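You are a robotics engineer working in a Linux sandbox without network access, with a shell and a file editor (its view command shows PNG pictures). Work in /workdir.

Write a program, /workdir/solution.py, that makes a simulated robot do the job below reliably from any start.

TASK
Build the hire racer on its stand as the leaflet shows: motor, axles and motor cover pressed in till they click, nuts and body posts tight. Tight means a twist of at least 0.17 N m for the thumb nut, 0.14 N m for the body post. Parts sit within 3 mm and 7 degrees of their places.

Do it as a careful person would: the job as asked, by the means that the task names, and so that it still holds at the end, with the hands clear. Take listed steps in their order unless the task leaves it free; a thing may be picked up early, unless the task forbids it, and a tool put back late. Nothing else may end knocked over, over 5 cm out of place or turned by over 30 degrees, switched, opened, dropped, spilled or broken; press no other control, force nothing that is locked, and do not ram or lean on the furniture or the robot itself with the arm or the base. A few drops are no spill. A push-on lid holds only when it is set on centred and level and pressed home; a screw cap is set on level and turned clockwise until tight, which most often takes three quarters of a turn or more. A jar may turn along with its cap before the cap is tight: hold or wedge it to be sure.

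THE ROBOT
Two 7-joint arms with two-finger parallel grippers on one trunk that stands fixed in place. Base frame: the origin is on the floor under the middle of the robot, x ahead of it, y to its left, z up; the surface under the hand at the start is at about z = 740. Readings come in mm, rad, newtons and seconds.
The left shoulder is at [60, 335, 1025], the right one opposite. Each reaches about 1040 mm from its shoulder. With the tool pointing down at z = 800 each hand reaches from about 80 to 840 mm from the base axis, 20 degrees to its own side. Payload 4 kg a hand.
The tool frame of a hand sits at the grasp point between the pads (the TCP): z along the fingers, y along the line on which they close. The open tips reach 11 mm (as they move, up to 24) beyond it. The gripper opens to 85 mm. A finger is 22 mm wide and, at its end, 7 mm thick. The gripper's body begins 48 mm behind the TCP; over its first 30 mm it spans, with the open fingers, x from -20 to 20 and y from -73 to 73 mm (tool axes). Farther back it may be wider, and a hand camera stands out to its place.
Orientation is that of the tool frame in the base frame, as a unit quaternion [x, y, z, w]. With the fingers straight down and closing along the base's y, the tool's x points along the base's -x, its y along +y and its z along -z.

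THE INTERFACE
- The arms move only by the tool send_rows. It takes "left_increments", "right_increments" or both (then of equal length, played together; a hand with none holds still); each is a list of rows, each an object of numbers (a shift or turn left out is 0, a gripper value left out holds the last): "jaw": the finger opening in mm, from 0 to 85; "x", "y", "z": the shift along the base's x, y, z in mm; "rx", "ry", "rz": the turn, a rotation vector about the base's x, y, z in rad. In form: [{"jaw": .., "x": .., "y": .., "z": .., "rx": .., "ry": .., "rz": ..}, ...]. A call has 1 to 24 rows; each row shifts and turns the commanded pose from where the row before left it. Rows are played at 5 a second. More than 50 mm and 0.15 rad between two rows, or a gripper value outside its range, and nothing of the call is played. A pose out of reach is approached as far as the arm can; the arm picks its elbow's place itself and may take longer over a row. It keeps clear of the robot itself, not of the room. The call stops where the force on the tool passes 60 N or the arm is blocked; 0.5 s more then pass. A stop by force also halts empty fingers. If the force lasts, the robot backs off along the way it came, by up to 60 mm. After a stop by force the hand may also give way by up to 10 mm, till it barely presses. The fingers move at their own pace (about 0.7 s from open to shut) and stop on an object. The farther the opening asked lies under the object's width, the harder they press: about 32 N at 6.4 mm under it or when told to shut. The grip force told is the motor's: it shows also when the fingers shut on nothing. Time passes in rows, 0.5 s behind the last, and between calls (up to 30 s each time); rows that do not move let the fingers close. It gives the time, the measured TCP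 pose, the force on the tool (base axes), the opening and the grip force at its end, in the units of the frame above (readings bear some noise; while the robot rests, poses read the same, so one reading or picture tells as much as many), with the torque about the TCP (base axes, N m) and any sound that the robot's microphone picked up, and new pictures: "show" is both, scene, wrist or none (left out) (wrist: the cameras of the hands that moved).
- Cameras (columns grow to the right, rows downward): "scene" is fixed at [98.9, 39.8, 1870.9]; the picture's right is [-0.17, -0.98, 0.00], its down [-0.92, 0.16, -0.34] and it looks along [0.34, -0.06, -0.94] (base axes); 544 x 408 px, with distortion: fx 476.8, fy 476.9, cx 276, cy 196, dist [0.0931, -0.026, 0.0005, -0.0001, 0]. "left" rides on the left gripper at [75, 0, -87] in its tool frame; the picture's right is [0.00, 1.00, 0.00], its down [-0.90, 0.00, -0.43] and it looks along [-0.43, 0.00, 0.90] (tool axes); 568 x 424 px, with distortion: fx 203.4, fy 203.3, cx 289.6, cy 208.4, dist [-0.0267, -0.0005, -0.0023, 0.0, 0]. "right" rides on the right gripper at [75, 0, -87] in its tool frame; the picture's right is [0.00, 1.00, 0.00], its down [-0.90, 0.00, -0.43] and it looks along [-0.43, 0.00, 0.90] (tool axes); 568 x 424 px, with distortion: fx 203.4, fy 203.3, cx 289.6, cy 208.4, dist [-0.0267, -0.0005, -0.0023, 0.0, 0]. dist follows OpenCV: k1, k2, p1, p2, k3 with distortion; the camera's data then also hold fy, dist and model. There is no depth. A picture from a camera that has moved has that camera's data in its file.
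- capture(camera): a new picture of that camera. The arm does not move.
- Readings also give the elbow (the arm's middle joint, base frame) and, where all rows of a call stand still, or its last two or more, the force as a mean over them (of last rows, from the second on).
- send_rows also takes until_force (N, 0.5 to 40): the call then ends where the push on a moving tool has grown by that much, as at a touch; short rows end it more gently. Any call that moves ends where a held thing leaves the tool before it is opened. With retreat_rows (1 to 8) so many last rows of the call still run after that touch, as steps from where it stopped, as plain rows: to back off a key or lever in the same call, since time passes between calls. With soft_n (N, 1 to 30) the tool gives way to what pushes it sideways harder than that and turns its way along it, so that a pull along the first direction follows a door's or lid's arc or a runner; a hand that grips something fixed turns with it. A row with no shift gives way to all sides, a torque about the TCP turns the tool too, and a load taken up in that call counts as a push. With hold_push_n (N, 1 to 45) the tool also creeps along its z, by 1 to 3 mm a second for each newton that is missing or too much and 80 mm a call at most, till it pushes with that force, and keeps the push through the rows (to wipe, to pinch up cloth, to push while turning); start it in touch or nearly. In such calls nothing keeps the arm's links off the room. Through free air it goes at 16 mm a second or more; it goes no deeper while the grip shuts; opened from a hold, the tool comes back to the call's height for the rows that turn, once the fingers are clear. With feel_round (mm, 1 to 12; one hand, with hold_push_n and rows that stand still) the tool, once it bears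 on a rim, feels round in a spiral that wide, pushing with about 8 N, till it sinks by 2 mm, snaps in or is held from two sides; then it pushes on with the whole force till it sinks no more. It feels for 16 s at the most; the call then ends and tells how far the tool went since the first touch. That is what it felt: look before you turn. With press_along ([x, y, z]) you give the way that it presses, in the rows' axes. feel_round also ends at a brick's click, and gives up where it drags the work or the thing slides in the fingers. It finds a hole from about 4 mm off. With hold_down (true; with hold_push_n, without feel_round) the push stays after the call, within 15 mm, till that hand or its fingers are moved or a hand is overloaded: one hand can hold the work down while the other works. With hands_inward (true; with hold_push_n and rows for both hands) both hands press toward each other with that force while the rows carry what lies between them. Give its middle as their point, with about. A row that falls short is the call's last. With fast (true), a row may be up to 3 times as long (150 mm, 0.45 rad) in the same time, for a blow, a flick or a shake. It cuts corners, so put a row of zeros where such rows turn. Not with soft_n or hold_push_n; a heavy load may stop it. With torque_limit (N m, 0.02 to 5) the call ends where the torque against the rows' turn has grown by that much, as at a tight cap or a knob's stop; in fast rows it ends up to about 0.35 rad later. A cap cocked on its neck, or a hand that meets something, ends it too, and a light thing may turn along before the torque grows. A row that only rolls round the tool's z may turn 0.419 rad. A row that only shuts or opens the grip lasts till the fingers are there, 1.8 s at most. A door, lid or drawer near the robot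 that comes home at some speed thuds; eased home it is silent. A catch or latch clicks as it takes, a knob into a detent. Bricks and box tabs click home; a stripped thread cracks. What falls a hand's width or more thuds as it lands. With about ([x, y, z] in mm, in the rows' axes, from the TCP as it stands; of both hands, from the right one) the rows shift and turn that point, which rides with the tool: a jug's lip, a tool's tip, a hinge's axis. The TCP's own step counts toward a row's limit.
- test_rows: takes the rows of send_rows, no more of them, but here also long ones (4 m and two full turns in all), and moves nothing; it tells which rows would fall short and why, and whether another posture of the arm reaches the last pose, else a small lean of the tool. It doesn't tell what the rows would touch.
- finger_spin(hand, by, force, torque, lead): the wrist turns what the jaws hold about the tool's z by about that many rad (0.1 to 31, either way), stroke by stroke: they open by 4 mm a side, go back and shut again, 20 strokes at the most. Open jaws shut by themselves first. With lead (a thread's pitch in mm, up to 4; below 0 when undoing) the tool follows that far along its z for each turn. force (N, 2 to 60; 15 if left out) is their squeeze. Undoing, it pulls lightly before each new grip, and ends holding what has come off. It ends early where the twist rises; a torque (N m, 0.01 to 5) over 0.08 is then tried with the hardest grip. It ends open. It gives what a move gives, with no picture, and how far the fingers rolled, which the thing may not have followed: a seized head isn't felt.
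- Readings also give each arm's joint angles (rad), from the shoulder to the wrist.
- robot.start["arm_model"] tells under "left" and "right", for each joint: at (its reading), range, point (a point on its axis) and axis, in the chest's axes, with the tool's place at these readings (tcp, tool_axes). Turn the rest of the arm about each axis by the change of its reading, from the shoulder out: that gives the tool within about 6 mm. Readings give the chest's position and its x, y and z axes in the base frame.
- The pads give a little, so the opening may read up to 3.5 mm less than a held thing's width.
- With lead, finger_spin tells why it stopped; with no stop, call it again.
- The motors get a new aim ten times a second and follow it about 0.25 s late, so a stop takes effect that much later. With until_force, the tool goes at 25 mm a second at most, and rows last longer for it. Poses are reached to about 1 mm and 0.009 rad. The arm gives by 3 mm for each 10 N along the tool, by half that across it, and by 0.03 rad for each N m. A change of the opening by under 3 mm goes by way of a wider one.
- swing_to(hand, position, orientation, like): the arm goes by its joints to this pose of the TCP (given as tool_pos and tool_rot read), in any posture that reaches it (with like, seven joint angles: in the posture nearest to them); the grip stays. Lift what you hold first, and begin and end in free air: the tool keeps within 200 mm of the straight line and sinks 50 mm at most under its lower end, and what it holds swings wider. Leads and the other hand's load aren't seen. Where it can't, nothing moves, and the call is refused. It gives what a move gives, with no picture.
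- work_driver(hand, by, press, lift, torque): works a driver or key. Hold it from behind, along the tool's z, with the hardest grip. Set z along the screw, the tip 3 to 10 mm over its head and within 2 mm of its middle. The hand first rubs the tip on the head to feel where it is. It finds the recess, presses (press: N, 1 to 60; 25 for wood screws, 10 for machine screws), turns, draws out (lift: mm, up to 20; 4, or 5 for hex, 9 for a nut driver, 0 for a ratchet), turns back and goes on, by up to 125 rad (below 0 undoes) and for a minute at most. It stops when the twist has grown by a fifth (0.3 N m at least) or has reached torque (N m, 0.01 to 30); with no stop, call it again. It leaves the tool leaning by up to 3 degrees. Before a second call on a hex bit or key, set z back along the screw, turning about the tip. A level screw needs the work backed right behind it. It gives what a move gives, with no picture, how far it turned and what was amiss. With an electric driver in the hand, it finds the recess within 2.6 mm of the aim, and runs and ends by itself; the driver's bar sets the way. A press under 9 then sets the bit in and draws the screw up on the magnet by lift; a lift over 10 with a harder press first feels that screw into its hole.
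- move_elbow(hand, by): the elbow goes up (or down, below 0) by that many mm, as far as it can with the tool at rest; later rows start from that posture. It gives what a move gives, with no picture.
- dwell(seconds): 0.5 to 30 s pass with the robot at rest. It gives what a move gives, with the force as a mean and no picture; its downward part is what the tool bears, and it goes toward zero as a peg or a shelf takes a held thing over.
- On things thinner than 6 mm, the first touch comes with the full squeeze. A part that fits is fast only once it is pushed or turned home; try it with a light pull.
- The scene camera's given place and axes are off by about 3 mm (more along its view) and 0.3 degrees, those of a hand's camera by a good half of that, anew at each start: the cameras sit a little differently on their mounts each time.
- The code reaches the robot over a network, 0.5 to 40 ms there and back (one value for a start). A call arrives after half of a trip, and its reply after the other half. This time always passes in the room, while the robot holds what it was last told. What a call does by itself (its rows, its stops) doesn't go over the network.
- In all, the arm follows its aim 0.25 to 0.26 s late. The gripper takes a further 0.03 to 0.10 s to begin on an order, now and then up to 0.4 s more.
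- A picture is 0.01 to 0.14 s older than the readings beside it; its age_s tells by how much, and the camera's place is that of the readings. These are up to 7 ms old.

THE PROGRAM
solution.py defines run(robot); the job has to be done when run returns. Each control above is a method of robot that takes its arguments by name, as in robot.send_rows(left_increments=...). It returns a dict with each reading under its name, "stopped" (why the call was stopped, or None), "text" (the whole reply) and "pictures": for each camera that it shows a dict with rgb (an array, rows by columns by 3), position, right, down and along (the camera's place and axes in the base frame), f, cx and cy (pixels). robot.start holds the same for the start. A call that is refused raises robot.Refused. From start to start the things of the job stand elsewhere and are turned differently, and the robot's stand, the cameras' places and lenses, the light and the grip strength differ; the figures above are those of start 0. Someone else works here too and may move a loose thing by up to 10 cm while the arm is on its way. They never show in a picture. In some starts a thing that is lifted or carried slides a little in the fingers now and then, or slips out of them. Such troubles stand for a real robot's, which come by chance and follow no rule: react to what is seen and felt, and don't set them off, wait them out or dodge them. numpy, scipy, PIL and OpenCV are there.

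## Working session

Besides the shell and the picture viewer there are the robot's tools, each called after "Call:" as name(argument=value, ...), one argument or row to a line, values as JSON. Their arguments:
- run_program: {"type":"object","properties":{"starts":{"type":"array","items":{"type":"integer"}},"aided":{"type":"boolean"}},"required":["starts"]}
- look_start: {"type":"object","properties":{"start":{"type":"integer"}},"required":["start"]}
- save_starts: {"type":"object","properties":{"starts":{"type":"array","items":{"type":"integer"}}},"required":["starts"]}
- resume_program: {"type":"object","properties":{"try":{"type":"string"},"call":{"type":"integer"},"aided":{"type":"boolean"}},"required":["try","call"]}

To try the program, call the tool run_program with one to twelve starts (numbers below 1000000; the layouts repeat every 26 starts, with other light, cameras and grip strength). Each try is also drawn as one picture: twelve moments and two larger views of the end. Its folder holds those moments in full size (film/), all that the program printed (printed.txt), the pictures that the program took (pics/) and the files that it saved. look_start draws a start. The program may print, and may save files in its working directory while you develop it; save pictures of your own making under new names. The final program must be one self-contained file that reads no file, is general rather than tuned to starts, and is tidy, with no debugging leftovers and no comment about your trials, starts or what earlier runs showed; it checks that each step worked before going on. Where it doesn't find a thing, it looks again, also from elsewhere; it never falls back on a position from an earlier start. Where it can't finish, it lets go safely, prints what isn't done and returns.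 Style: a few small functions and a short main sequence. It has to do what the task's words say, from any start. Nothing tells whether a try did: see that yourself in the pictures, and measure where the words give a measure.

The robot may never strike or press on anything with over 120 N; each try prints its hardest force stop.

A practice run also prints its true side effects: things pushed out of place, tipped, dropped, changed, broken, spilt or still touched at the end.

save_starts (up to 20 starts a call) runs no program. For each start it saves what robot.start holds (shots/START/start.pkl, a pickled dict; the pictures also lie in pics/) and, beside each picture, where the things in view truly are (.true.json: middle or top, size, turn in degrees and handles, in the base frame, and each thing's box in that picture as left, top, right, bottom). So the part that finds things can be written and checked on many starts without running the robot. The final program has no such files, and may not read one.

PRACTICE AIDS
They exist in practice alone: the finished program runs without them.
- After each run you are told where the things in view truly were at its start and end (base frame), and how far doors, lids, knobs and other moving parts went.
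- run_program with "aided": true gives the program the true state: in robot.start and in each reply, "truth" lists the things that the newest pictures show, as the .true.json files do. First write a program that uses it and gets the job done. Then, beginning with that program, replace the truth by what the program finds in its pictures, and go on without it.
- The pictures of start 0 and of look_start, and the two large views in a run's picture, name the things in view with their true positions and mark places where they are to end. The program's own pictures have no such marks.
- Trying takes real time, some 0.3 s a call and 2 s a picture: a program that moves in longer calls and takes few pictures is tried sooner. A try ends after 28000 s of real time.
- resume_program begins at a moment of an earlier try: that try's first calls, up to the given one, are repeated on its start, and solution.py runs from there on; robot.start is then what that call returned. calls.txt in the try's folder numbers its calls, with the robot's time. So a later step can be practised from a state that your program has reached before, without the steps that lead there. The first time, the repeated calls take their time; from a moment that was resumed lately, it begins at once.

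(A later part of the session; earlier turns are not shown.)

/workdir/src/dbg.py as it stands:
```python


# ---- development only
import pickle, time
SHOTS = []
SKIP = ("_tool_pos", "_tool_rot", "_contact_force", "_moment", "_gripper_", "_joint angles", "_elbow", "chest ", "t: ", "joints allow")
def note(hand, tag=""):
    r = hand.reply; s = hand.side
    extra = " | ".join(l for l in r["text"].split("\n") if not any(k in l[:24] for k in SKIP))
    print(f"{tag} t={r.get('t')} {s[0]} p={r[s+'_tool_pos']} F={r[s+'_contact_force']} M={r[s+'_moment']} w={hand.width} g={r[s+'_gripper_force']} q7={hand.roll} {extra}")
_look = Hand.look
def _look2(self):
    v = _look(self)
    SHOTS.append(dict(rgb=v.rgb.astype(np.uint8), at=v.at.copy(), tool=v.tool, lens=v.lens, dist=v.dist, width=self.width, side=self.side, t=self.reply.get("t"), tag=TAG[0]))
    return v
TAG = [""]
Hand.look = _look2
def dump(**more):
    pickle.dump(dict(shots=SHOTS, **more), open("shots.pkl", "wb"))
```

View /workdir/v/a.png

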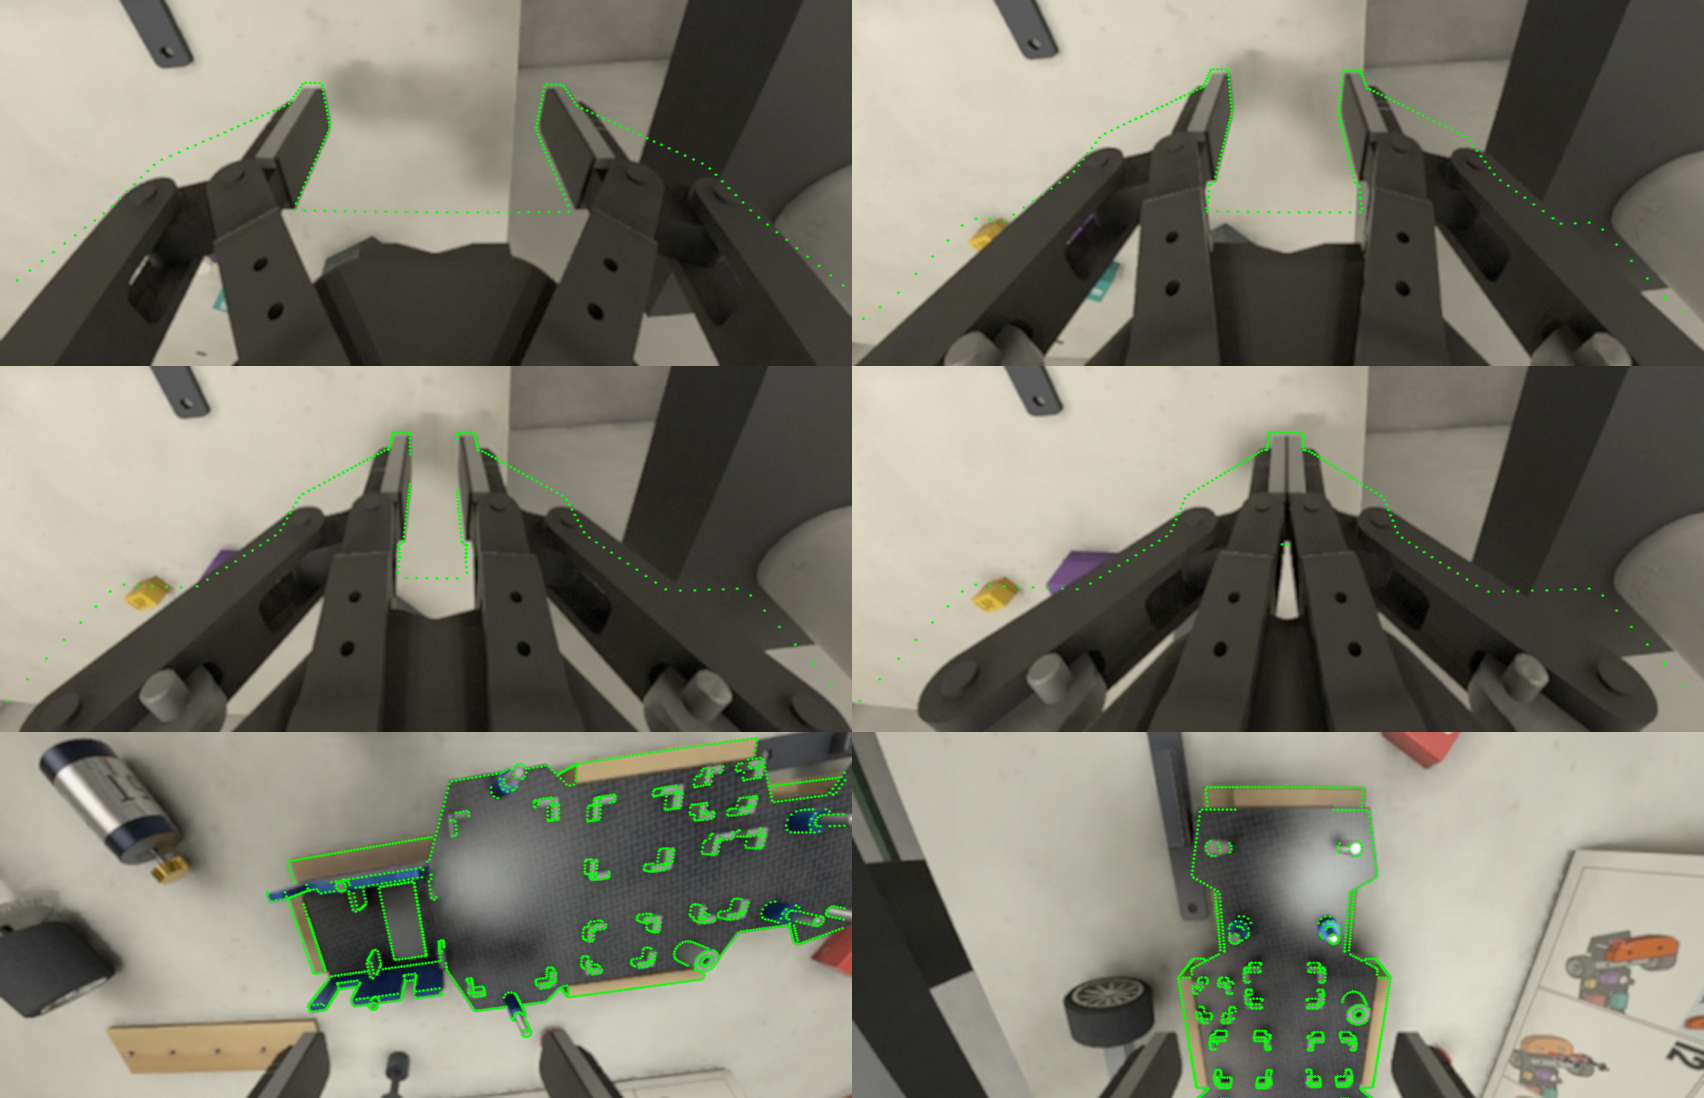

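```bash
cd /workdir && ls -la . src && cat build.sh
```

```text
.:
total 104
drwxr-xr-x  8 agent agent  4096 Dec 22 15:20 .
drwxr-xr-x 22 root  root   4096 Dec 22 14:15 ..
-rw-r--r--  1 agent agent  2282 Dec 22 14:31 ba.py
-rwxr-xr-x  1 agent agent   392 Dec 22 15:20 build.sh
-rw-r--r--  1 agent agent  2801 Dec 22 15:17 chassis.pkl
-rw-r--r--  1 agent agent  3175 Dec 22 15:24 dev.py
-rw-r--r--  1 agent agent  1854 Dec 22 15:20 exp.py
-rw-r--r--  1 agent agent  3090 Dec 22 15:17 fitc.py
-rw-r--r--  1 agent agent  4233 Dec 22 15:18 fitp.py
-rw-r--r--  1 agent agent  1943 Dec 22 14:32 lib0.py
-rw-r--r--  1 agent agent  2945 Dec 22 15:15 mont.py
drwxr-xr-x  2 agent agent  4096 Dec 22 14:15 pics
drwxr-xr-x  7 agent agent  4096 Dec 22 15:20 runs
drwxr-xr-x 32 agent agent  4096 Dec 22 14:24 shots
-rw-r--r--  1 agent agent 23752 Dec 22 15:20 solution.py
drwxr-xr-x  2 agent agent  4096 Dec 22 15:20 src
drwxr-xr-x  3 agent agent  4096 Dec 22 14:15 start0
-rw-r--r--  1 agent agent   769 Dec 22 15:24 t.py
drwxr-xr-x  2 agent agent  4096 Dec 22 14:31 v

src:
total 40
drwxr-xr-x 2 agent agent 4096 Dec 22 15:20 .
drwxr-xr-x 8 agent agent 4096 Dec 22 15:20 ..
-rw-r--r-- 1 agent agent 5549 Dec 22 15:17 10_geometry.py
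-rw-r--r-- 1 agent agent 6719 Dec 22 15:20 20_vision.py
-rw-r--r-- 1 agent agent 5607 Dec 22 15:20 25_kit.py
-rw-r--r-- 1 agent agent 3145 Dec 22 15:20 40_hand.py
-rw-r--r-- 1 agent agent  878 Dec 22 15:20 dbg.py
#!/bin/bash
# build.sh exp.py : experiment;  build.sh dev : main with logging;  build.sh : final
cd /workdir
if [ -z "$1" ]; then cat src/[0-9]*.py > solution.py
elif [ "$1" = dev ]; then cat src/[0-9]*.py src/dbg.py src/dbg_run.py > solution.py
else cat src/[0-8]*.py src/dbg.py $1 > solution.py; fi
python3 -c "import ast;ast.parse(open('solution.py').read())" && python3 solution.py; date
```

```bash
cd /workdir && cat src/10_geometry.py src/20_vision.py
```

```text
import itertools

import cv2
import numpy as np
from scipy.optimize import least_squares
from scipy.spatial.transform import Rotation

TABLE = 740.0
EX, EY, UP = np.eye(3)


# ---------------------------------------------------------------- poses (4 x 4, mm)

def unit(v):
    v = np.asarray(v, float)
    return v / np.linalg.norm(v, axis=-1, keepdims=True)


def pose(position=(0, 0, 0), turn=(0, 0, 0)):
    """A pose from a position and a rotation vector or matrix."""
    out = np.eye(4)
    turn = np.asarray(turn, float)
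    out[:3, :3] = turn if turn.ndim == 2 else Rotation.from_rotvec(turn).as_matrix()
    out[:3, 3] = position
    return out


def level(x, y, z, yaw=0.0):
    return pose((x, y, z), UP * yaw)


def shifted(at, by):
    return pose(by) @ at


def apply(at, points):
    return np.asarray(points, float) @ at[:3, :3].T + at[:3, 3]


def inverse(at):
    return pose(-at[:3, :3].T @ at[:3, 3], at[:3, :3].T)


def gap(a, b):
    """The shift and the turn, in base axes, that lead from pose a to pose b."""
    return b[:3, 3] - a[:3, 3], Rotation.from_matrix(b[:3, :3] @ a[:3, :3].T).as_rotvec()


def yaw_of(at):
    return np.arctan2(at[1, 0] - at[0, 1], at[0, 0] + at[1, 1])


def wrap(angle, period=2 * np.pi):
    return (angle + period / 2) % period - period / 2


# ---------------------------------------------------------------- shapes

class Solid:
    """A convex body between two rings of corners; colour is relative to the table's."""

    def __init__(self, low, high, colour):
        self.low, self.high, self.colour = low, high, np.array(colour, float)
        n = len(low)
        i = np.arange(n)
        j = (i + 1) % n
        axis = np.cross(low[1] - low[0], low[2] - low[1])
        normals = unit(np.vstack([np.cross(low[j] - low, high - low), axis, axis]))
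        on_face = np.vstack([low, low[0], high[0]])
        corners = np.vstack([low, high])
        self.middle = corners.mean(0)
        self.radius = np.linalg.norm(corners - self.middle, axis=1).max()
        self.normals = normals * np.sign(((on_face - self.middle) * normals).sum(1))[:, None]
        self.offsets = (self.normals * on_face).sum(1)
        self.ends = np.stack([np.vstack([low, low, high]), np.vstack([high, low[j], high[j]])], 1)
        self.faces = self.normals[np.c_[np.r_[i, i, i], np.r_[(i - 1) % n, [n] * n, [n + 1] * n]]]

    def moved(self, at):
        return Solid(apply(at, self.low), apply(at, self.high), self.colour)


def prism(outline, z0, z1, colour):
    outline = np.array(outline, float)
    return Solid(*(np.c_[outline, np.full(len(outline), z)] for z in (z0, z1)), colour)


def block(x, y, dx, dy, z0, z1, colour):
    return prism((x, y) + np.array([(-dx, -dy), (dx, -dy), (dx, dy), (-dx, dy)]) / 2, z0, z1, colour)


def rod(x, y, diameter, z0, z1, colour):
    angles = np.linspace(0, 2 * np.pi, 24 if diameter > 15 else 12, endpoint=False)
    radius = diameter / 2 * (1 + angles[1] ** 2 / 12)
    return prism((x, y) + radius * np.c_[np.cos(angles), np.sin(angles)], z0, z1, colour)


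def roller(diameter, y0, y1, colour):
    """A cylinder round the y axis."""
    return rod(0, 0, diameter, y0, y1, colour).moved(pose(turn=-EX * np.pi / 2))


class Shape:
    """A rigid set of solids, with points spread along their edges."""

    def __init__(self, solids, spacing=1.5):
        self.solids = solids
        ends = np.vstack([s.ends for s in solids])
        counts = np.maximum(1, np.round(np.linalg.norm(ends[:, 1] - ends[:, 0], axis=1) / spacing)).astype(int)
        self.edge = np.repeat(np.arange(len(ends)), counts)
        self.share = np.concatenate([(np.arange(n) + 0.5) / n for n in counts])
        start, end = ends[self.edge, 0], ends[self.edge, 1]
        self.points = start + (end - start) * self.share[:, None]
        self.tangents = unit(end - start)
        self.faces = np.vstack([s.faces for s in solids])[self.edge]
        self.corners = np.vstack([ends[:, 0], ends[:, 1]])
        self.middle = (self.corners.min(0) + self.corners.max(0)) / 2
        self.radius = np.linalg.norm(self.corners - self.middle, axis=1).max()

    def depth_inside(self, points):
        """How far each point is inside the shape; below zero it is outside by about that much."""
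        return np.max([(s.offsets - points @ s.normals.T).min(1) for s in self.solids], axis=0)


def cast(scene, origin, rays):
    """Follow unit rays into a list of (shape, pose): distance, shaded colour and index of what each meets."""
    distance = np.full(len(rays), np.inf)
    colour = np.ones((len(rays), 3))
    met = np.full(len(rays), -1)
    for index, (shape, at) in enumerate(scene):
        start, local = apply(inverse(at), origin), rays @ at[:3, :3]
        for solid in shape.solids:
            to = solid.middle - start
            near = np.flatnonzero(to @ to - (local @ to) ** 2 < solid.radius ** 2)
            if not len(near):
                continue
            slope = local[near] @ solid.normals.T
            t = (solid.offsets - solid.normals @ start) / np.where(slope == 0, 1e-12, slope)
            entries = np.where(slope < 0, t, -np.inf)
            entry, leave = entries.max(1), np.where(slope >= 0, t, np.inf).min(1)
            hit = (entry < leave) & (entry > 0) & (entry < distance[near])
            upward = solid.normals[entries[hit].argmax(1)] @ at[2, :3]
            near = near[hit]
            distance[near], met[near] = entry[hit], index
            colour[near] = solid.colour * (0.75 + 0.25 * upward)[:, None]
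    return distance, colour, met


# ---------------------------------------------------------------- pictures

MOUNT = pose((75, 0, -87), np.array([(0, 1, 0), (-0.9026, 0, -0.4305), (-0.4305, 0, 0.9026)]).T)


class View:
    """A picture with its camera's pose; cover lists the (shape, pose) of the fingers in it."""

    def __init__(self, picture, at, cover=()):
        self.rgb = np.asarray(picture["rgb"], np.float32)
        self.at, self.cover = at, list(cover)
        self.lens = np.array([(picture["f"], 0, picture["cx"]), (0, picture["fy"], picture["cy"]), (0, 0, 1)])
        self.dist = np.array(picture["dist"], float)

    def project(self, points, at=None):
        local = apply(inverse(self.at if at is None else at), points)
        x, y = np.clip(local[:, :2] / np.maximum(local[:, 2:], 1e-3), -2.2, 2.2).T
        k1, k2, p1, p2 = self.dist[:4]
        r2 = x * x + y * y
        radial = 1 + k1 * r2 + k2 * r2 * r2
        bent = np.c_[x * radial + 2 * p1 * x * y + p2 * (r2 + 2 * x * x),
                     y * radial + 2 * p2 * x * y + p1 * (r2 + 2 * y * y)]
        return bent * np.diag(self.lens)[:2] + self.lens[:2, 2]

    def rays(self, pixels):
        flat = cv2.undistortPoints(np.asarray(pixels, float).reshape(-1, 1, 2), self.lens, self.dist)[:, 0]
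        return unit(np.c_[flat, np.ones(len(flat))]) @ self.at[:3, :3].T

    def holds(self, pixels, margin=2):
        height, width = self.rgb.shape[:2]
        return ((pixels > margin) & (pixels < (width - 1 - margin, height - 1 - margin))).all(-1)

    def sample(self, pixels):
        pixels = pixels.astype(np.float32)
        return cv2.remap(self.rgb, pixels[..., 0], pixels[..., 1], cv2.INTER_CUBIC, borderMode=cv2.BORDER_REPLICATE)


# ---------------------------------------------------------------- fitting shapes to edges

def visible_edges(view, shape, at, others):
    """The shape's edge points that show: indices, pixels, normals, and the colour step across each."""
    eye = view.at[:3, 3]
    facing = ((apply(inverse(at), eye) - shape.points)[:, None] * shape.faces).sum(2) > 0
    sharp = (shape.faces[:, 0] * shape.faces[:, 1]).sum(1) < 0.7
    index = np.flatnonzero((facing[:, 0] != facing[:, 1]) | (facing.all(1) & sharp))
    index = index[view.holds(view.project(apply(at, shape.points[index])), 4)]
    if not len(index):
        return index, np.zeros((0, 2)), np.zeros((0, 2)), np.zeros((0, 3))
    points = apply(at, shape.points[index])
    pixels = view.project(points)
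    along = view.project(points + 0.2 * shape.tangents[index] @ at[:3, :3].T) - pixels
    normals = unit(along[:, ::-1] * (1, -1) + 1e-9)
    rays = view.rays(np.concatenate([pixels + side * normals for side in (-1.8, -0.3, 0.3, 1.8)]))
    distance, colour, met = cast([(shape, at), *others, *view.cover], eye, rays)
    distance, colour, met = distance.reshape(4, -1), colour.reshape(4, -1, 3), met.reshape(4, -1)
    range_ = np.linalg.norm(points - eye, axis=1)
    step = colour[2] - colour[1]
    size = np.linalg.norm(step, axis=1)
    plain = np.maximum(np.linalg.norm(colour[0] - colour[1], axis=1), np.linalg.norm(colour[3] - colour[2], axis=1))
    keep = ((distance[1:3].min(0) > range_ - 2.5) & (met[1:3] == 0).any(0) & (size > 0.08) & (plain < 0.5 * size)
            & (np.linalg.norm(along, axis=1) * range_ > 12) & (met <= len(others)).all(0))
    return index[keep], pixels[keep], normals[keep], step[keep]


def match_edges(view, shape, at, others, reach):
    """Seek each visible edge point across its edge: indices, pixels found, normals and strengths (0 to 1)."""
    index, pixels, normals, step = visible_edges(view, shape, at, others)
    if not len(index):
        return index, pixels, normals, np.zeros(0)
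    offsets = np.arange(-reach - 1.5, reach + 1.51, 0.5)
    line = pixels[:, None] + offsets[:, None] * normals[:, None]
    along = normals[:, None, ::-1] * (1, -1)
    profile = sum(view.sample(line + side * along) for side in (-1, 0, 1)) / 3
    change = (profile[:, 4:] - profile[:, :-4]) / (np.maximum(profile[:, 4:], profile[:, :-4]).max((1, 2), keepdims=True) + 25)
    slope = (change * unit(step)[:, None]).sum(2)
    offsets = offsets[2:-2]
    peak = (slope[:, 1:-1] >= slope[:, :-2]) & (slope[:, 1:-1] > slope[:, 2:])
    best = (slope[:, 1:-1] * peak * np.exp(-0.5 * (offsets[1:-1] / reach) ** 2)).argmax(1) + 1
    row = np.arange(len(index))
    before, top, after = (slope[row, best + k] for k in (-1, 0, 1))
    found = offsets[best] + 0.25 * np.clip((after - before) / np.maximum(2 * top - before - after, 1e-6), -2, 2)
    strength = np.clip((top - 0.03) / 0.12, 0, 1) * peak[row, best - 1]
    return index, pixels + found[:, None] * normals, normals, strength


def solve(residuals, count, scale):
    """The robust least-squares step for a nearly linear problem whose unknowns have unit priors."""
    start = residuals(np.zeros(count))
    slopes = np.array([(residuals(step * 1e-3) - start) / 1e-3 for step in np.eye(count)]).T
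    step = np.zeros(count)
    for width in scale * np.array([3, 2, 1.4, 1, 1, 1]):
        weighted = slopes / (1 + ((start + slopes @ step) / width) ** 2)[:, None]
        step = -np.linalg.solve(weighted.T @ slopes + np.eye(count), weighted.T @ start)
    return step


def fit(views, shape, at, slack, others=(), reaches=(6, 4, 2.5, 1.5), mount_slack=(0,) * 6):
    """Move a shape till its edges lie on the pictures'. slack is how far it may go along and round its own axes.

    Returns the pose, the share of its edges that the pictures bear out, and the cameras' correction.
    """
    slack = np.r_[slack, mount_slack]
    free = np.flatnonzero(slack)
    correction, share = np.eye(4), 0.0

    def changes(step):
        twist = np.zeros(12)
        twist[free] = step * slack[free]
        return pose(twist[:3], twist[3:6]), pose(twist[6:9], twist[9:])

    for reach in reaches:
        matches = [match_edges(view, shape, at, others, reach) for view in views]
        strength = np.concatenate([match[3] for match in matches])
        if (strength > 0.3).sum() < 8:
            return at, 0.0, correction

        def residuals(step):
            move, adjust = changes(step)
            return np.concatenate([
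                ((view.project(apply(at @ move, shape.points[index]), view.at @ adjust) - pixels) * normals).sum(1)
                for view, (index, pixels, normals, _) in zip(views, matches)]) * strength

        step = solve(residuals, len(free), reach / 5)
        share = np.mean((strength > 0.3) & (np.abs(residuals(step)) < 0.9 * strength))
        move, adjust = changes(step)
        at, correction = at @ move, correction @ adjust
        for view in views:
            view.at = view.at @ adjust
    return at, share, correction
```

```bash
cd /workdir && cat src/25_kit.py src/40_hand.py src/dbg.py exp.py dev.py
```

```text
# ---------------------------------------------------------------- the kit (car axes: x forward, y left, z up)

CARBON, WOOD, BLUE = (0.30, 0.30, 0.33), (0.95, 0.78, 0.55), (0.15, 0.35, 0.80)
GREY, STEEL, WHITE = (0.62, 0.62, 0.64), (0.75, 0.75, 0.75), (1.15, 1.15, 1.15)
DARK, TYRE, BLACK = (0.30, 0.30, 0.33), (0.22, 0.22, 0.24), (0.10, 0.10, 0.10)
DECK = 33.0
SIDES = (1, -1)


def mirrored(half):
    return half + [(x, -y) for x, y in half[::-1]]


def rounded(dx, dy):
    return mirrored([(-dx / 2, dy / 2 - 2), (2 - dx / 2, dy / 2), (dx / 2 - 2, dy / 2), (dx / 2, dy / 2 - 2)])


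def hole(x, y, diameter, z, colour):
    return rod(x, y, diameter, z, z + 0.02, colour)


def casing(dx, dy, height, colour):
    """A box that narrows to its foot."""
    foot, body = block(0, 0, dx - 3, dy - 3, 0, 1, colour), block(0, 0, dx, dy, 5, height, colour)
    return [Solid(foot.low, body.low, colour), body]


def chassis_solids():
    plates = ([(-165, 31), (-90, 31)], [(-90, 31), (-74, 66), (-26, 66), (-16, 56)], [(-16, 56), (81, 56), (92, 35)],
              [(92, 35), (126, 35)], [(126, 35), (134, 49), (165, 41)])
    solids = [prism(mirrored(half), DECK - 3, DECK, CARBON) for half in plates]
    solids += [block(0, 0, 356, 86, 0, 8, WOOD), block(-110, 0, 20, 44, DECK, DECK + 0.6, GREY),
               rod(60, -43, 13, DECK, 50.5, GREY), hole(60, -43, 5.7, 50.5, BLACK)]
    for s in SIDES:
        walls = [(-163, -154.5, 71.5), (-154.5, -139.5, 46.3)]
        walls += [(-139.5, -92, 71.5)] if s > 0 else [(-139.5, -113.7, 71.5), (-113.7, -106.3, 47.7), (-106.3, -92, 71.5)]
        solids += [block((a + b) / 2, s * 29.1, b - a, 3.9, DECK, top, BLUE) for a, b, top in walls]
        solids += [block(-110 + t * 20.4, s * 19, 2.5, 10, DECK, 53.6, GREY) for t in SIDES]
        solids += [rod(-127, s * 29.2, 4, 71.5, 77.7, STEEL), rod(148, s * 30, 6, DECK, 62.5, STEEL),
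                   rod(-50, s * 59.5, 8.4, DECK, 56, BLUE), rod(-50, s * 59.5, 5, 56, 74, STEEL),
                   rod(108, s * 24, 10.6, DECK, 45, BLUE), rod(108, s * 24, 5, 45, 59.8, STEEL),
                   block(32, s * 60.5, 88, 8, 0, DECK + 0.5, WOOD), block(s * 169.5, 0, 8, 48, 8, DECK - 0.5, WOOD)]
    for x, y, dx, dy, arm in ((-50, 0, 48, 97, 7), (16, 29, 37, 33, 7), (16, -31, 35, 25, 6.5),
                              (62, 43, 22, 17, 4.5), (72, 0, 21, 41, 6.5)):
        for s, t in itertools.product(SIDES, SIDES):
            solids += [block(x + s * (dx + 3) / 2, y + t * (dy - arm) / 2, 3, arm, DECK, 40.3, GREY),
                       block(x + s * (dx - arm) / 2, y + t * (dy + 3) / 2, arm, 3, DECK, 40.3, GREY)]
    return solids


def wheels(diameter, inner, outer):
    return [solid for s in SIDES for solid in (roller(diameter, s * inner, s * outer, TYRE),
                                               roller(40, s * (inner - 0.02), s * (outer + 0.02), (0.6, 0.6, 0.56)))]


CHASSIS = Shape(chassis_solids(), 2.0)
SHAPES = {name: Shape(solids) for name, solids in {
    "battery": casing(47, 96, 25, (0.38, 0.40, 0.44)),
    "motor": [roller(35.5, 16.3, 26, (0.18, 0.2, 0.28)), roller(35.5, -26, -16.3, (0.18, 0.2, 0.28)),
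              roller(35.4, -16.3, 16.3, STEEL), roller(4, -37.5, -26, GREY), roller(19, -44.5, -37.5, (0.9, 0.7, 0.2))],
    "rear axle": wheels(55, 55.2, 98.5) + [roller(12, -13.8, 13.8, BLUE), roller(5.6, -55, 55, TYRE),
                                           roller(52.6, -44, -38, (1, 1, 1))]
    + [solid for s in SIDES for solid in (roller(12.5, s * 26.4, s * 31.8, STEEL), roller(16.5, s * 31.8, s * 34.6, BLUE))],
    "motor cover": [prism(rounded(62, 71), 0, 3, BLUE), block(0, 0, 26, 14, 3, 16, BLUE)]
    + [hole(0, s * 29.3, 4.6, 3, GREY) for s in SIDES],
    "receiver": casing(34, 24, 16, (0.2, 0.65, 0.65)),
    "speed controller": casing(36, 32, 20, (1.0, 0.3, 0.28)),
    "transponder": casing(21, 16, 15, (1.05, 0.85, 0.2)),
    "servo": casing(20, 40, 26, (0.6, 0.35, 0.8)) + [rod(0, -9, 18.6, 28, 32, WHITE)],
    "battery brace": [prism(rounded(18, 136), 0, 3, DARK), block(0, 0, 11, 46, 3, 14, DARK)]
    + [hole(0, s * 59.6, 6, 3, GREY) for s in SIDES],
    "thumb nut": [rod(0, 0, 23.4, 3, 14, (1.1, 0.3, 0.22)), rod(0, 0, 14, 0, 3, (0.8, 0.2, 0.15)),
                  hole(0, 0, 5.2, 14, (0.35, 0.05, 0.05))],
    "front axle": wheels(51, 70, 96.3) + [block(0, 0, 16, 132, -5.8, 5.8, (0.66, 0.68, 0.74))]
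    + [hole(0, s * 24, 5.6, 5.8, DARK) for s in SIDES],
    "bumper": [prism(mirrored([(-18, 64), (6, 64), (17.3, 50), (23.5, 24)]), 0, 20, (1.15, 0.55, 0.22))]
    + [hole(0, s * 30, 7, 20, (0.4, 0.1, 0.0)) for s in SIDES],
    "body post": [rod(0, 0, 19.4, 0, 18, DARK), rod(0, 0, 7, 18, 62, DARK), rod(0, 0, 18.8, 48, 50, DARK)],
    "aerial": [rod(0, 0, 4.6, 0, 100, (0.35, 0.8, 0.2)), rod(0, 0, 6, 100, 110, BLACK)],
}.items()}


def tip_reach(width):
    """How far the finger tips stand beyond the TCP at this opening."""
    return np.sqrt(57.5 ** 2 - (width / 2 - 5.5) ** 2) - 33


def gripper(width):
    """The gripper's shape in the tool frame."""
    tip, y = tip_reach(width), width / 2
    solids = [block(0, 0, 74, 84, -135, -62, BLACK), block(0, 0, 40, 60, -62, -48, BLACK)]
    for s in SIDES:
        pad = block(0, s * (y + 3.5), 22, 7, tip - 38, tip, BLACK)
        back = block(0, s * (y + 8), 15, 2, tip - 20, tip - 8, BLACK)
        heel = block(0, s * (y + 15), 27, 28, tip - 56, tip - 42, BLACK)
        knuckle = block(0, s * (32 + y / 5), 40, 62, -95, -78, BLACK)
        solids += [pad, Solid(heel.high, back.high, BLACK), heel, Solid(knuckle.high, heel.low, BLACK)]
    return Shape(solids, 6.0)


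# ---------------------------------------------------------------- the hands

DOWN = pose(turn=np.diag([-1.0, 1.0, -1.0]))


class Trouble(Exception):
    """A step didn't go as planned."""


class Hand:
    """One arm with its gripper and camera."""

    def __init__(self, robot, side):
        self.robot, self.side, self.mount = robot, side, MOUNT
        self.sign = 1 if side == "left" else -1
        self.shoulder = np.array([60.0, 335.0 * self.sign, 1025.0])
        self.read(robot.start)

    def read(self, reply):
        self.reply = reply
        self.at = pose(reply[self.side + "_tool_pos"], Rotation.from_quat(reply[self.side + "_tool_rot"]).as_matrix())
        self.width = reply[self.side + "_gripper_width"]
        self.force = np.array(reply[self.side + "_contact_force"])
        self.roll = reply[self.side + "_joint angles"][6]
        return reply

    def send(self, rows, **options):
        return self.read(self.robot.send_rows(**{self.side + "_increments": rows}, **options))

    def rows_to(self, start, target, step=45.0):
        """Rows along the straight line, turning the way round that the wrist allows."""
        shift = target[:3, 3] - start[:3, 3]
        spin = wrap(yaw_of(target @ inverse(start)))
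        if abs(spin) > 0.3:
            spin = self.heading(target) - self.heading(start)
        lean = gap(start, pose(turn=-UP * spin) @ target)[1]
        count = int(np.ceil(max(np.linalg.norm(shift) / step, np.hypot(spin, np.linalg.norm(lean)) / 0.135, 0.5)))
        turns = [pose(turn=UP * spin * k / count) @ pose(turn=lean * k / count) for k in range(count + 1)]
        return [dict(zip(("x", "y", "z", "rx", "ry", "rz"), map(float, np.r_[shift / count, gap(a, b)[1]])))
                for a, b in zip(turns, turns[1:])]

    def heading(self, at):
        """The tool's yaw, counted within the wrist's range."""
        middle = self.wrist_middle(at)
        return middle + wrap(yaw_of(at @ DOWN) - middle)

    def wrist_middle(self, at):
        x, y = at[:2, 3] - self.shoulder[:2]
        return np.arctan2(y, x) + self.sign * 2.85

    def go(self, target, jaw=None, step=45.0, **options):
        rows = self.rows_to(self.at, target, step)
        if jaw is not None:
            rows[0]["jaw"] = float(jaw)
        for first in range(0, len(rows), 24):
            if self.send(rows[first:first + 24], **options)["stopped"]:
                break
        return self.off(target)

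    def off(self, target):
        shift, turn = gap(self.at, target)
        return max(np.linalg.norm(shift), 100 * np.linalg.norm(turn))

    def settle(self, target, within=0.45):
        for _ in range(6):
            if self.off(target) < within:
                break
            self.go(target)

    def look(self):
        picture = self.robot.capture(camera=self.side)["pictures"][self.side]
        turn = Rotation.from_matrix(np.array([picture[k] for k in ("right", "down", "along")]).T).as_matrix()
        tool = pose(self.at[:3, 3], turn @ MOUNT[:3, :3].T)
        view = View(picture, tool @ self.mount, [(gripper(self.width), tool)])
        view.tool = tool
        return view


# ---- development only
import pickle, time
SHOTS = []
SKIP = ("_tool_pos", "_tool_rot", "_contact_force", "_moment", "_gripper_", "_joint angles", "_elbow", "chest ", "t: ", "joints allow")
def note(hand, tag=""):
    r = hand.reply; s = hand.side
    extra = " | ".join(l for l in r["text"].split("\n") if not any(k in l[:24] for k in SKIP))
    print(f"{tag} t={r.get('t')} {s[0]} p={r[s+'_tool_pos']} F={r[s+'_contact_force']} M={r[s+'_moment']} w={hand.width} g={r[s+'_gripper_force']} q7={hand.roll} {extra}")
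_look = Hand.look
def _look2(self):
    v = _look(self)
    SHOTS.append(dict(rgb=v.rgb.astype(np.uint8), at=v.at.copy(), tool=v.tool, lens=v.lens, dist=v.dist, width=self.width, side=self.side, t=self.reply.get("t"), tag=TAG[0]))
    return v
TAG = [""]
Hand.look = _look2
def dump(**more):
    pickle.dump(dict(shots=SHOTS, **more), open("shots.pkl", "wb"))
def calibrate(hand, car):
    views = []
    for x, y, yaw, z in ((-90, 35, 0.15, 125), (110, 0, 1.57, 115), (0, -35, 3.14, 125), (-110, 0, 4.6, 125)):
        yaw *= hand.sign
        spot = apply(car, (x, 0, z))
        print(hand.go(level(*spot, yaw) @ pose((35, 0, 0)) @ DOWN)); note(hand)
        views.append(hand.look())
    car, share, corr = fit(views, CHASSIS, car, (5, 5, 0, 0, 0, .05), reaches=(5, 3, 2, 1.5), mount_slack=(2, 2, 2, .005, .005, .005))
    hand.mount = hand.mount @ corr
    print(hand.side, car[:3, 3], np.degrees(yaw_of(car)), share, gap(np.eye(4), corr))
    return car

def run(robot):
    L, R = Hand(robot, "left"), Hand(robot, "right")
    car = level(520, -50, TABLE, np.pi / 2)
    R.go(level(350, -480, 1000, -1.5) @ DOWN)
    L.go(level(450, 200, 950, .3) @ DOWN)
    cl = calibrate(L, car)
    L.go(level(450, 200, 950, 1.5) @ DOWN)
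    L.go(level(350, 480, 1000, 1.5) @ DOWN)
    cr = calibrate(R, car)
    for h, tgt in ((R, level(834, -408, 781, 0) @ DOWN), (R, level(600, -208, 900, 0.9) @ DOWN), (R, level(600, -208, 900, -1) @ DOWN)):
        r = robot.test_rows(right_increments=[dict(zip(("x", "y", "z", "rx", "ry", "rz"), map(float, np.r_[gap(h.at, tgt)])))])
        print(r)
    R.go(level(450, -200, 950, -1.5) @ DOWN)
    R.go(level(350, -480, 1000, -1.5) @ DOWN)
    for w in (85, 47, 20, 0):
        L.go(level(330, 200, 790, 1.5) @ DOWN, jaw=w); L.send([{"jaw": w}]); note(L, "open")
        L.send([{"z": -5}] * 10, until_force=4); note(L, "touch"); print(tip_reach(w))
        L.read(robot.dwell(seconds=1)); note(L, "dwell")
        L.send([{"z": 30}]); note(L, "up"); L.look()
    L.go(level(700, 400, 900, 1.5) @ DOWN); L.go(level(860, 400, 830, 1.5) @ DOWN); note(L, "far"); print(L.reply.keys())
    L.go(level(600, 400, 900, 1.5) @ DOWN); note(L, "back")
    dump(mounts=(L.mount, R.mount))
import glob,sys,pickle
for f in sorted(glob.glob('/workdir/src/[12]*.py')): exec(compile(open(f).read(),f,'exec'))
from mont import montage,save,bright
def mkview(p,corr=None):
    R=np.array([p['right'],p['down'],p['along']]).T; u,_,v=np.linalg.svd(R); R=u@v
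    tool=pose(p['tool'][0],R@MOUNT[:3,:3].T); at=tool@MOUNT
    if corr is not None: at=at@pose(corr[:3],corr[3:]*1e-3)
    v=View(p,at); v.tool=tool; return v
def overlay(view,scene,zoom=4,box=None,pad=12,reach=None):
    P=[]
    for k,(sh,at) in enumerate(scene):
        o=scene[:k]+scene[k+1:]
        i,px,n,st=visible_edges(view,sh,at,o); P.append(px)
    P=np.vstack(P)
    if box is None:
        if not len(P): return np.zeros((10,10,3),np.uint8)
        box=(*np.maximum(P.min(0)-pad,0).astype(int),*(P.max(0)+pad).astype(int))
    im=view.rgb[box[1]:box[3],box[0]:box[2]].astype(np.uint8)
    if zoom>20: zoom=zoom/max(im.shape[:2])
    im=bright(cv2.resize(im,None,fx=zoom,fy=zoom,interpolation=cv2.INTER_CUBIC))
    for q in (P-box[:2]+.5)*zoom-.5: cv2.circle(im,tuple(np.round(q*16).astype(int).tolist()),12,(0,255,0),-1,cv2.LINE_AA,4)
    return im
def shapefit(build,par,free,views,at,dof=(0,1,5),cam=False,reaches=(4,3,2,1.5,1.5),others=[],corr=None,verbose=True):
    par=dict(par); corr=np.zeros(6) if corr is None else corr.copy(); dof=list(dof)
    for reach in reaches:
        sh=Shape(build(par)); M=[]
        for v in views:
            v.at=v.tool@MOUNT@pose(corr[:3],corr[3:]*1e-3)
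            i,px,n,w=match_edges(v,sh,at,others,reach); ok=w>0; M.append((i[ok],px[ok],n[ok],w[ok]))
        def res(x):
            q=dict(par); q.update({k:par[k]+x[j] for j,k in enumerate(free)})
            ends=np.vstack([s.ends for s in build(q)]); pts=ends[sh.edge,0]+(ends[sh.edge,1]-ends[sh.edge,0])*sh.share[:,None]
            d=np.zeros(6); d[dof]=x[len(free):len(free)+len(dof)]; A=at@pose(d[:3],d[3:]*.01); c=corr+x[-6:] if cam else corr
            pts=apply(A,pts); C=MOUNT@pose(c[:3],c[3:]*1e-3)
            return np.concatenate([((v.project(pts[i],v.tool@C)-px)*n).sum(1)*w for v,(i,px,n,w) in zip(views,M)]+[x*.05]),q,A,c
        x=np.zeros(len(free)+len(dof)+6*cam); r0=res(x)[0]
        J=np.array([(res(e*.02)[0]-r0)/.02 for e in np.eye(len(x))]).T
        for it in range(8):
            r=r0+J@x; w=1/(1+(r/(reach/5))**2); H=J.T@(J*w[:,None]); x=-np.linalg.solve(H,J.T@(w*r0))
        r,par,at,corr=res(x)
    for v in views: v.at=v.tool@MOUNT@pose(corr[:3],corr[3:]*1e-3)
    if verbose: print('n',len(r),'med',np.round(np.median(abs(r)),3),{k:round(float(par[k]),1) for k in free},np.round(at[:3,3],2),round(np.degrees(yaw_of(at)),2),np.round(corr,2))
    return par,at,corr
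def lastrun(k=-1): return sorted(glob.glob('/workdir/runs/*'))[k]
def loadrun(d=None):
    D=pickle.load(open((d or lastrun())+'/shots.pkl','rb')); V=[]
    for s in D['shots']:
        L=s['lens']; v=View(dict(rgb=s['rgb'],f=L[0,0],fy=L[1,1],cx=L[0,2],cy=L[1,2],dist=s['dist']),s['at'],[(gripper(s['width']),s['tool'])])
        v.tool=s['tool']; v.side=s['side']; v.t=s['t']; v.tag=s['tag']; v.width=s['width']; V.append(v)
    return V,D
np.set_printoptions(precision=2,suppress=True,linewidth=160)
```

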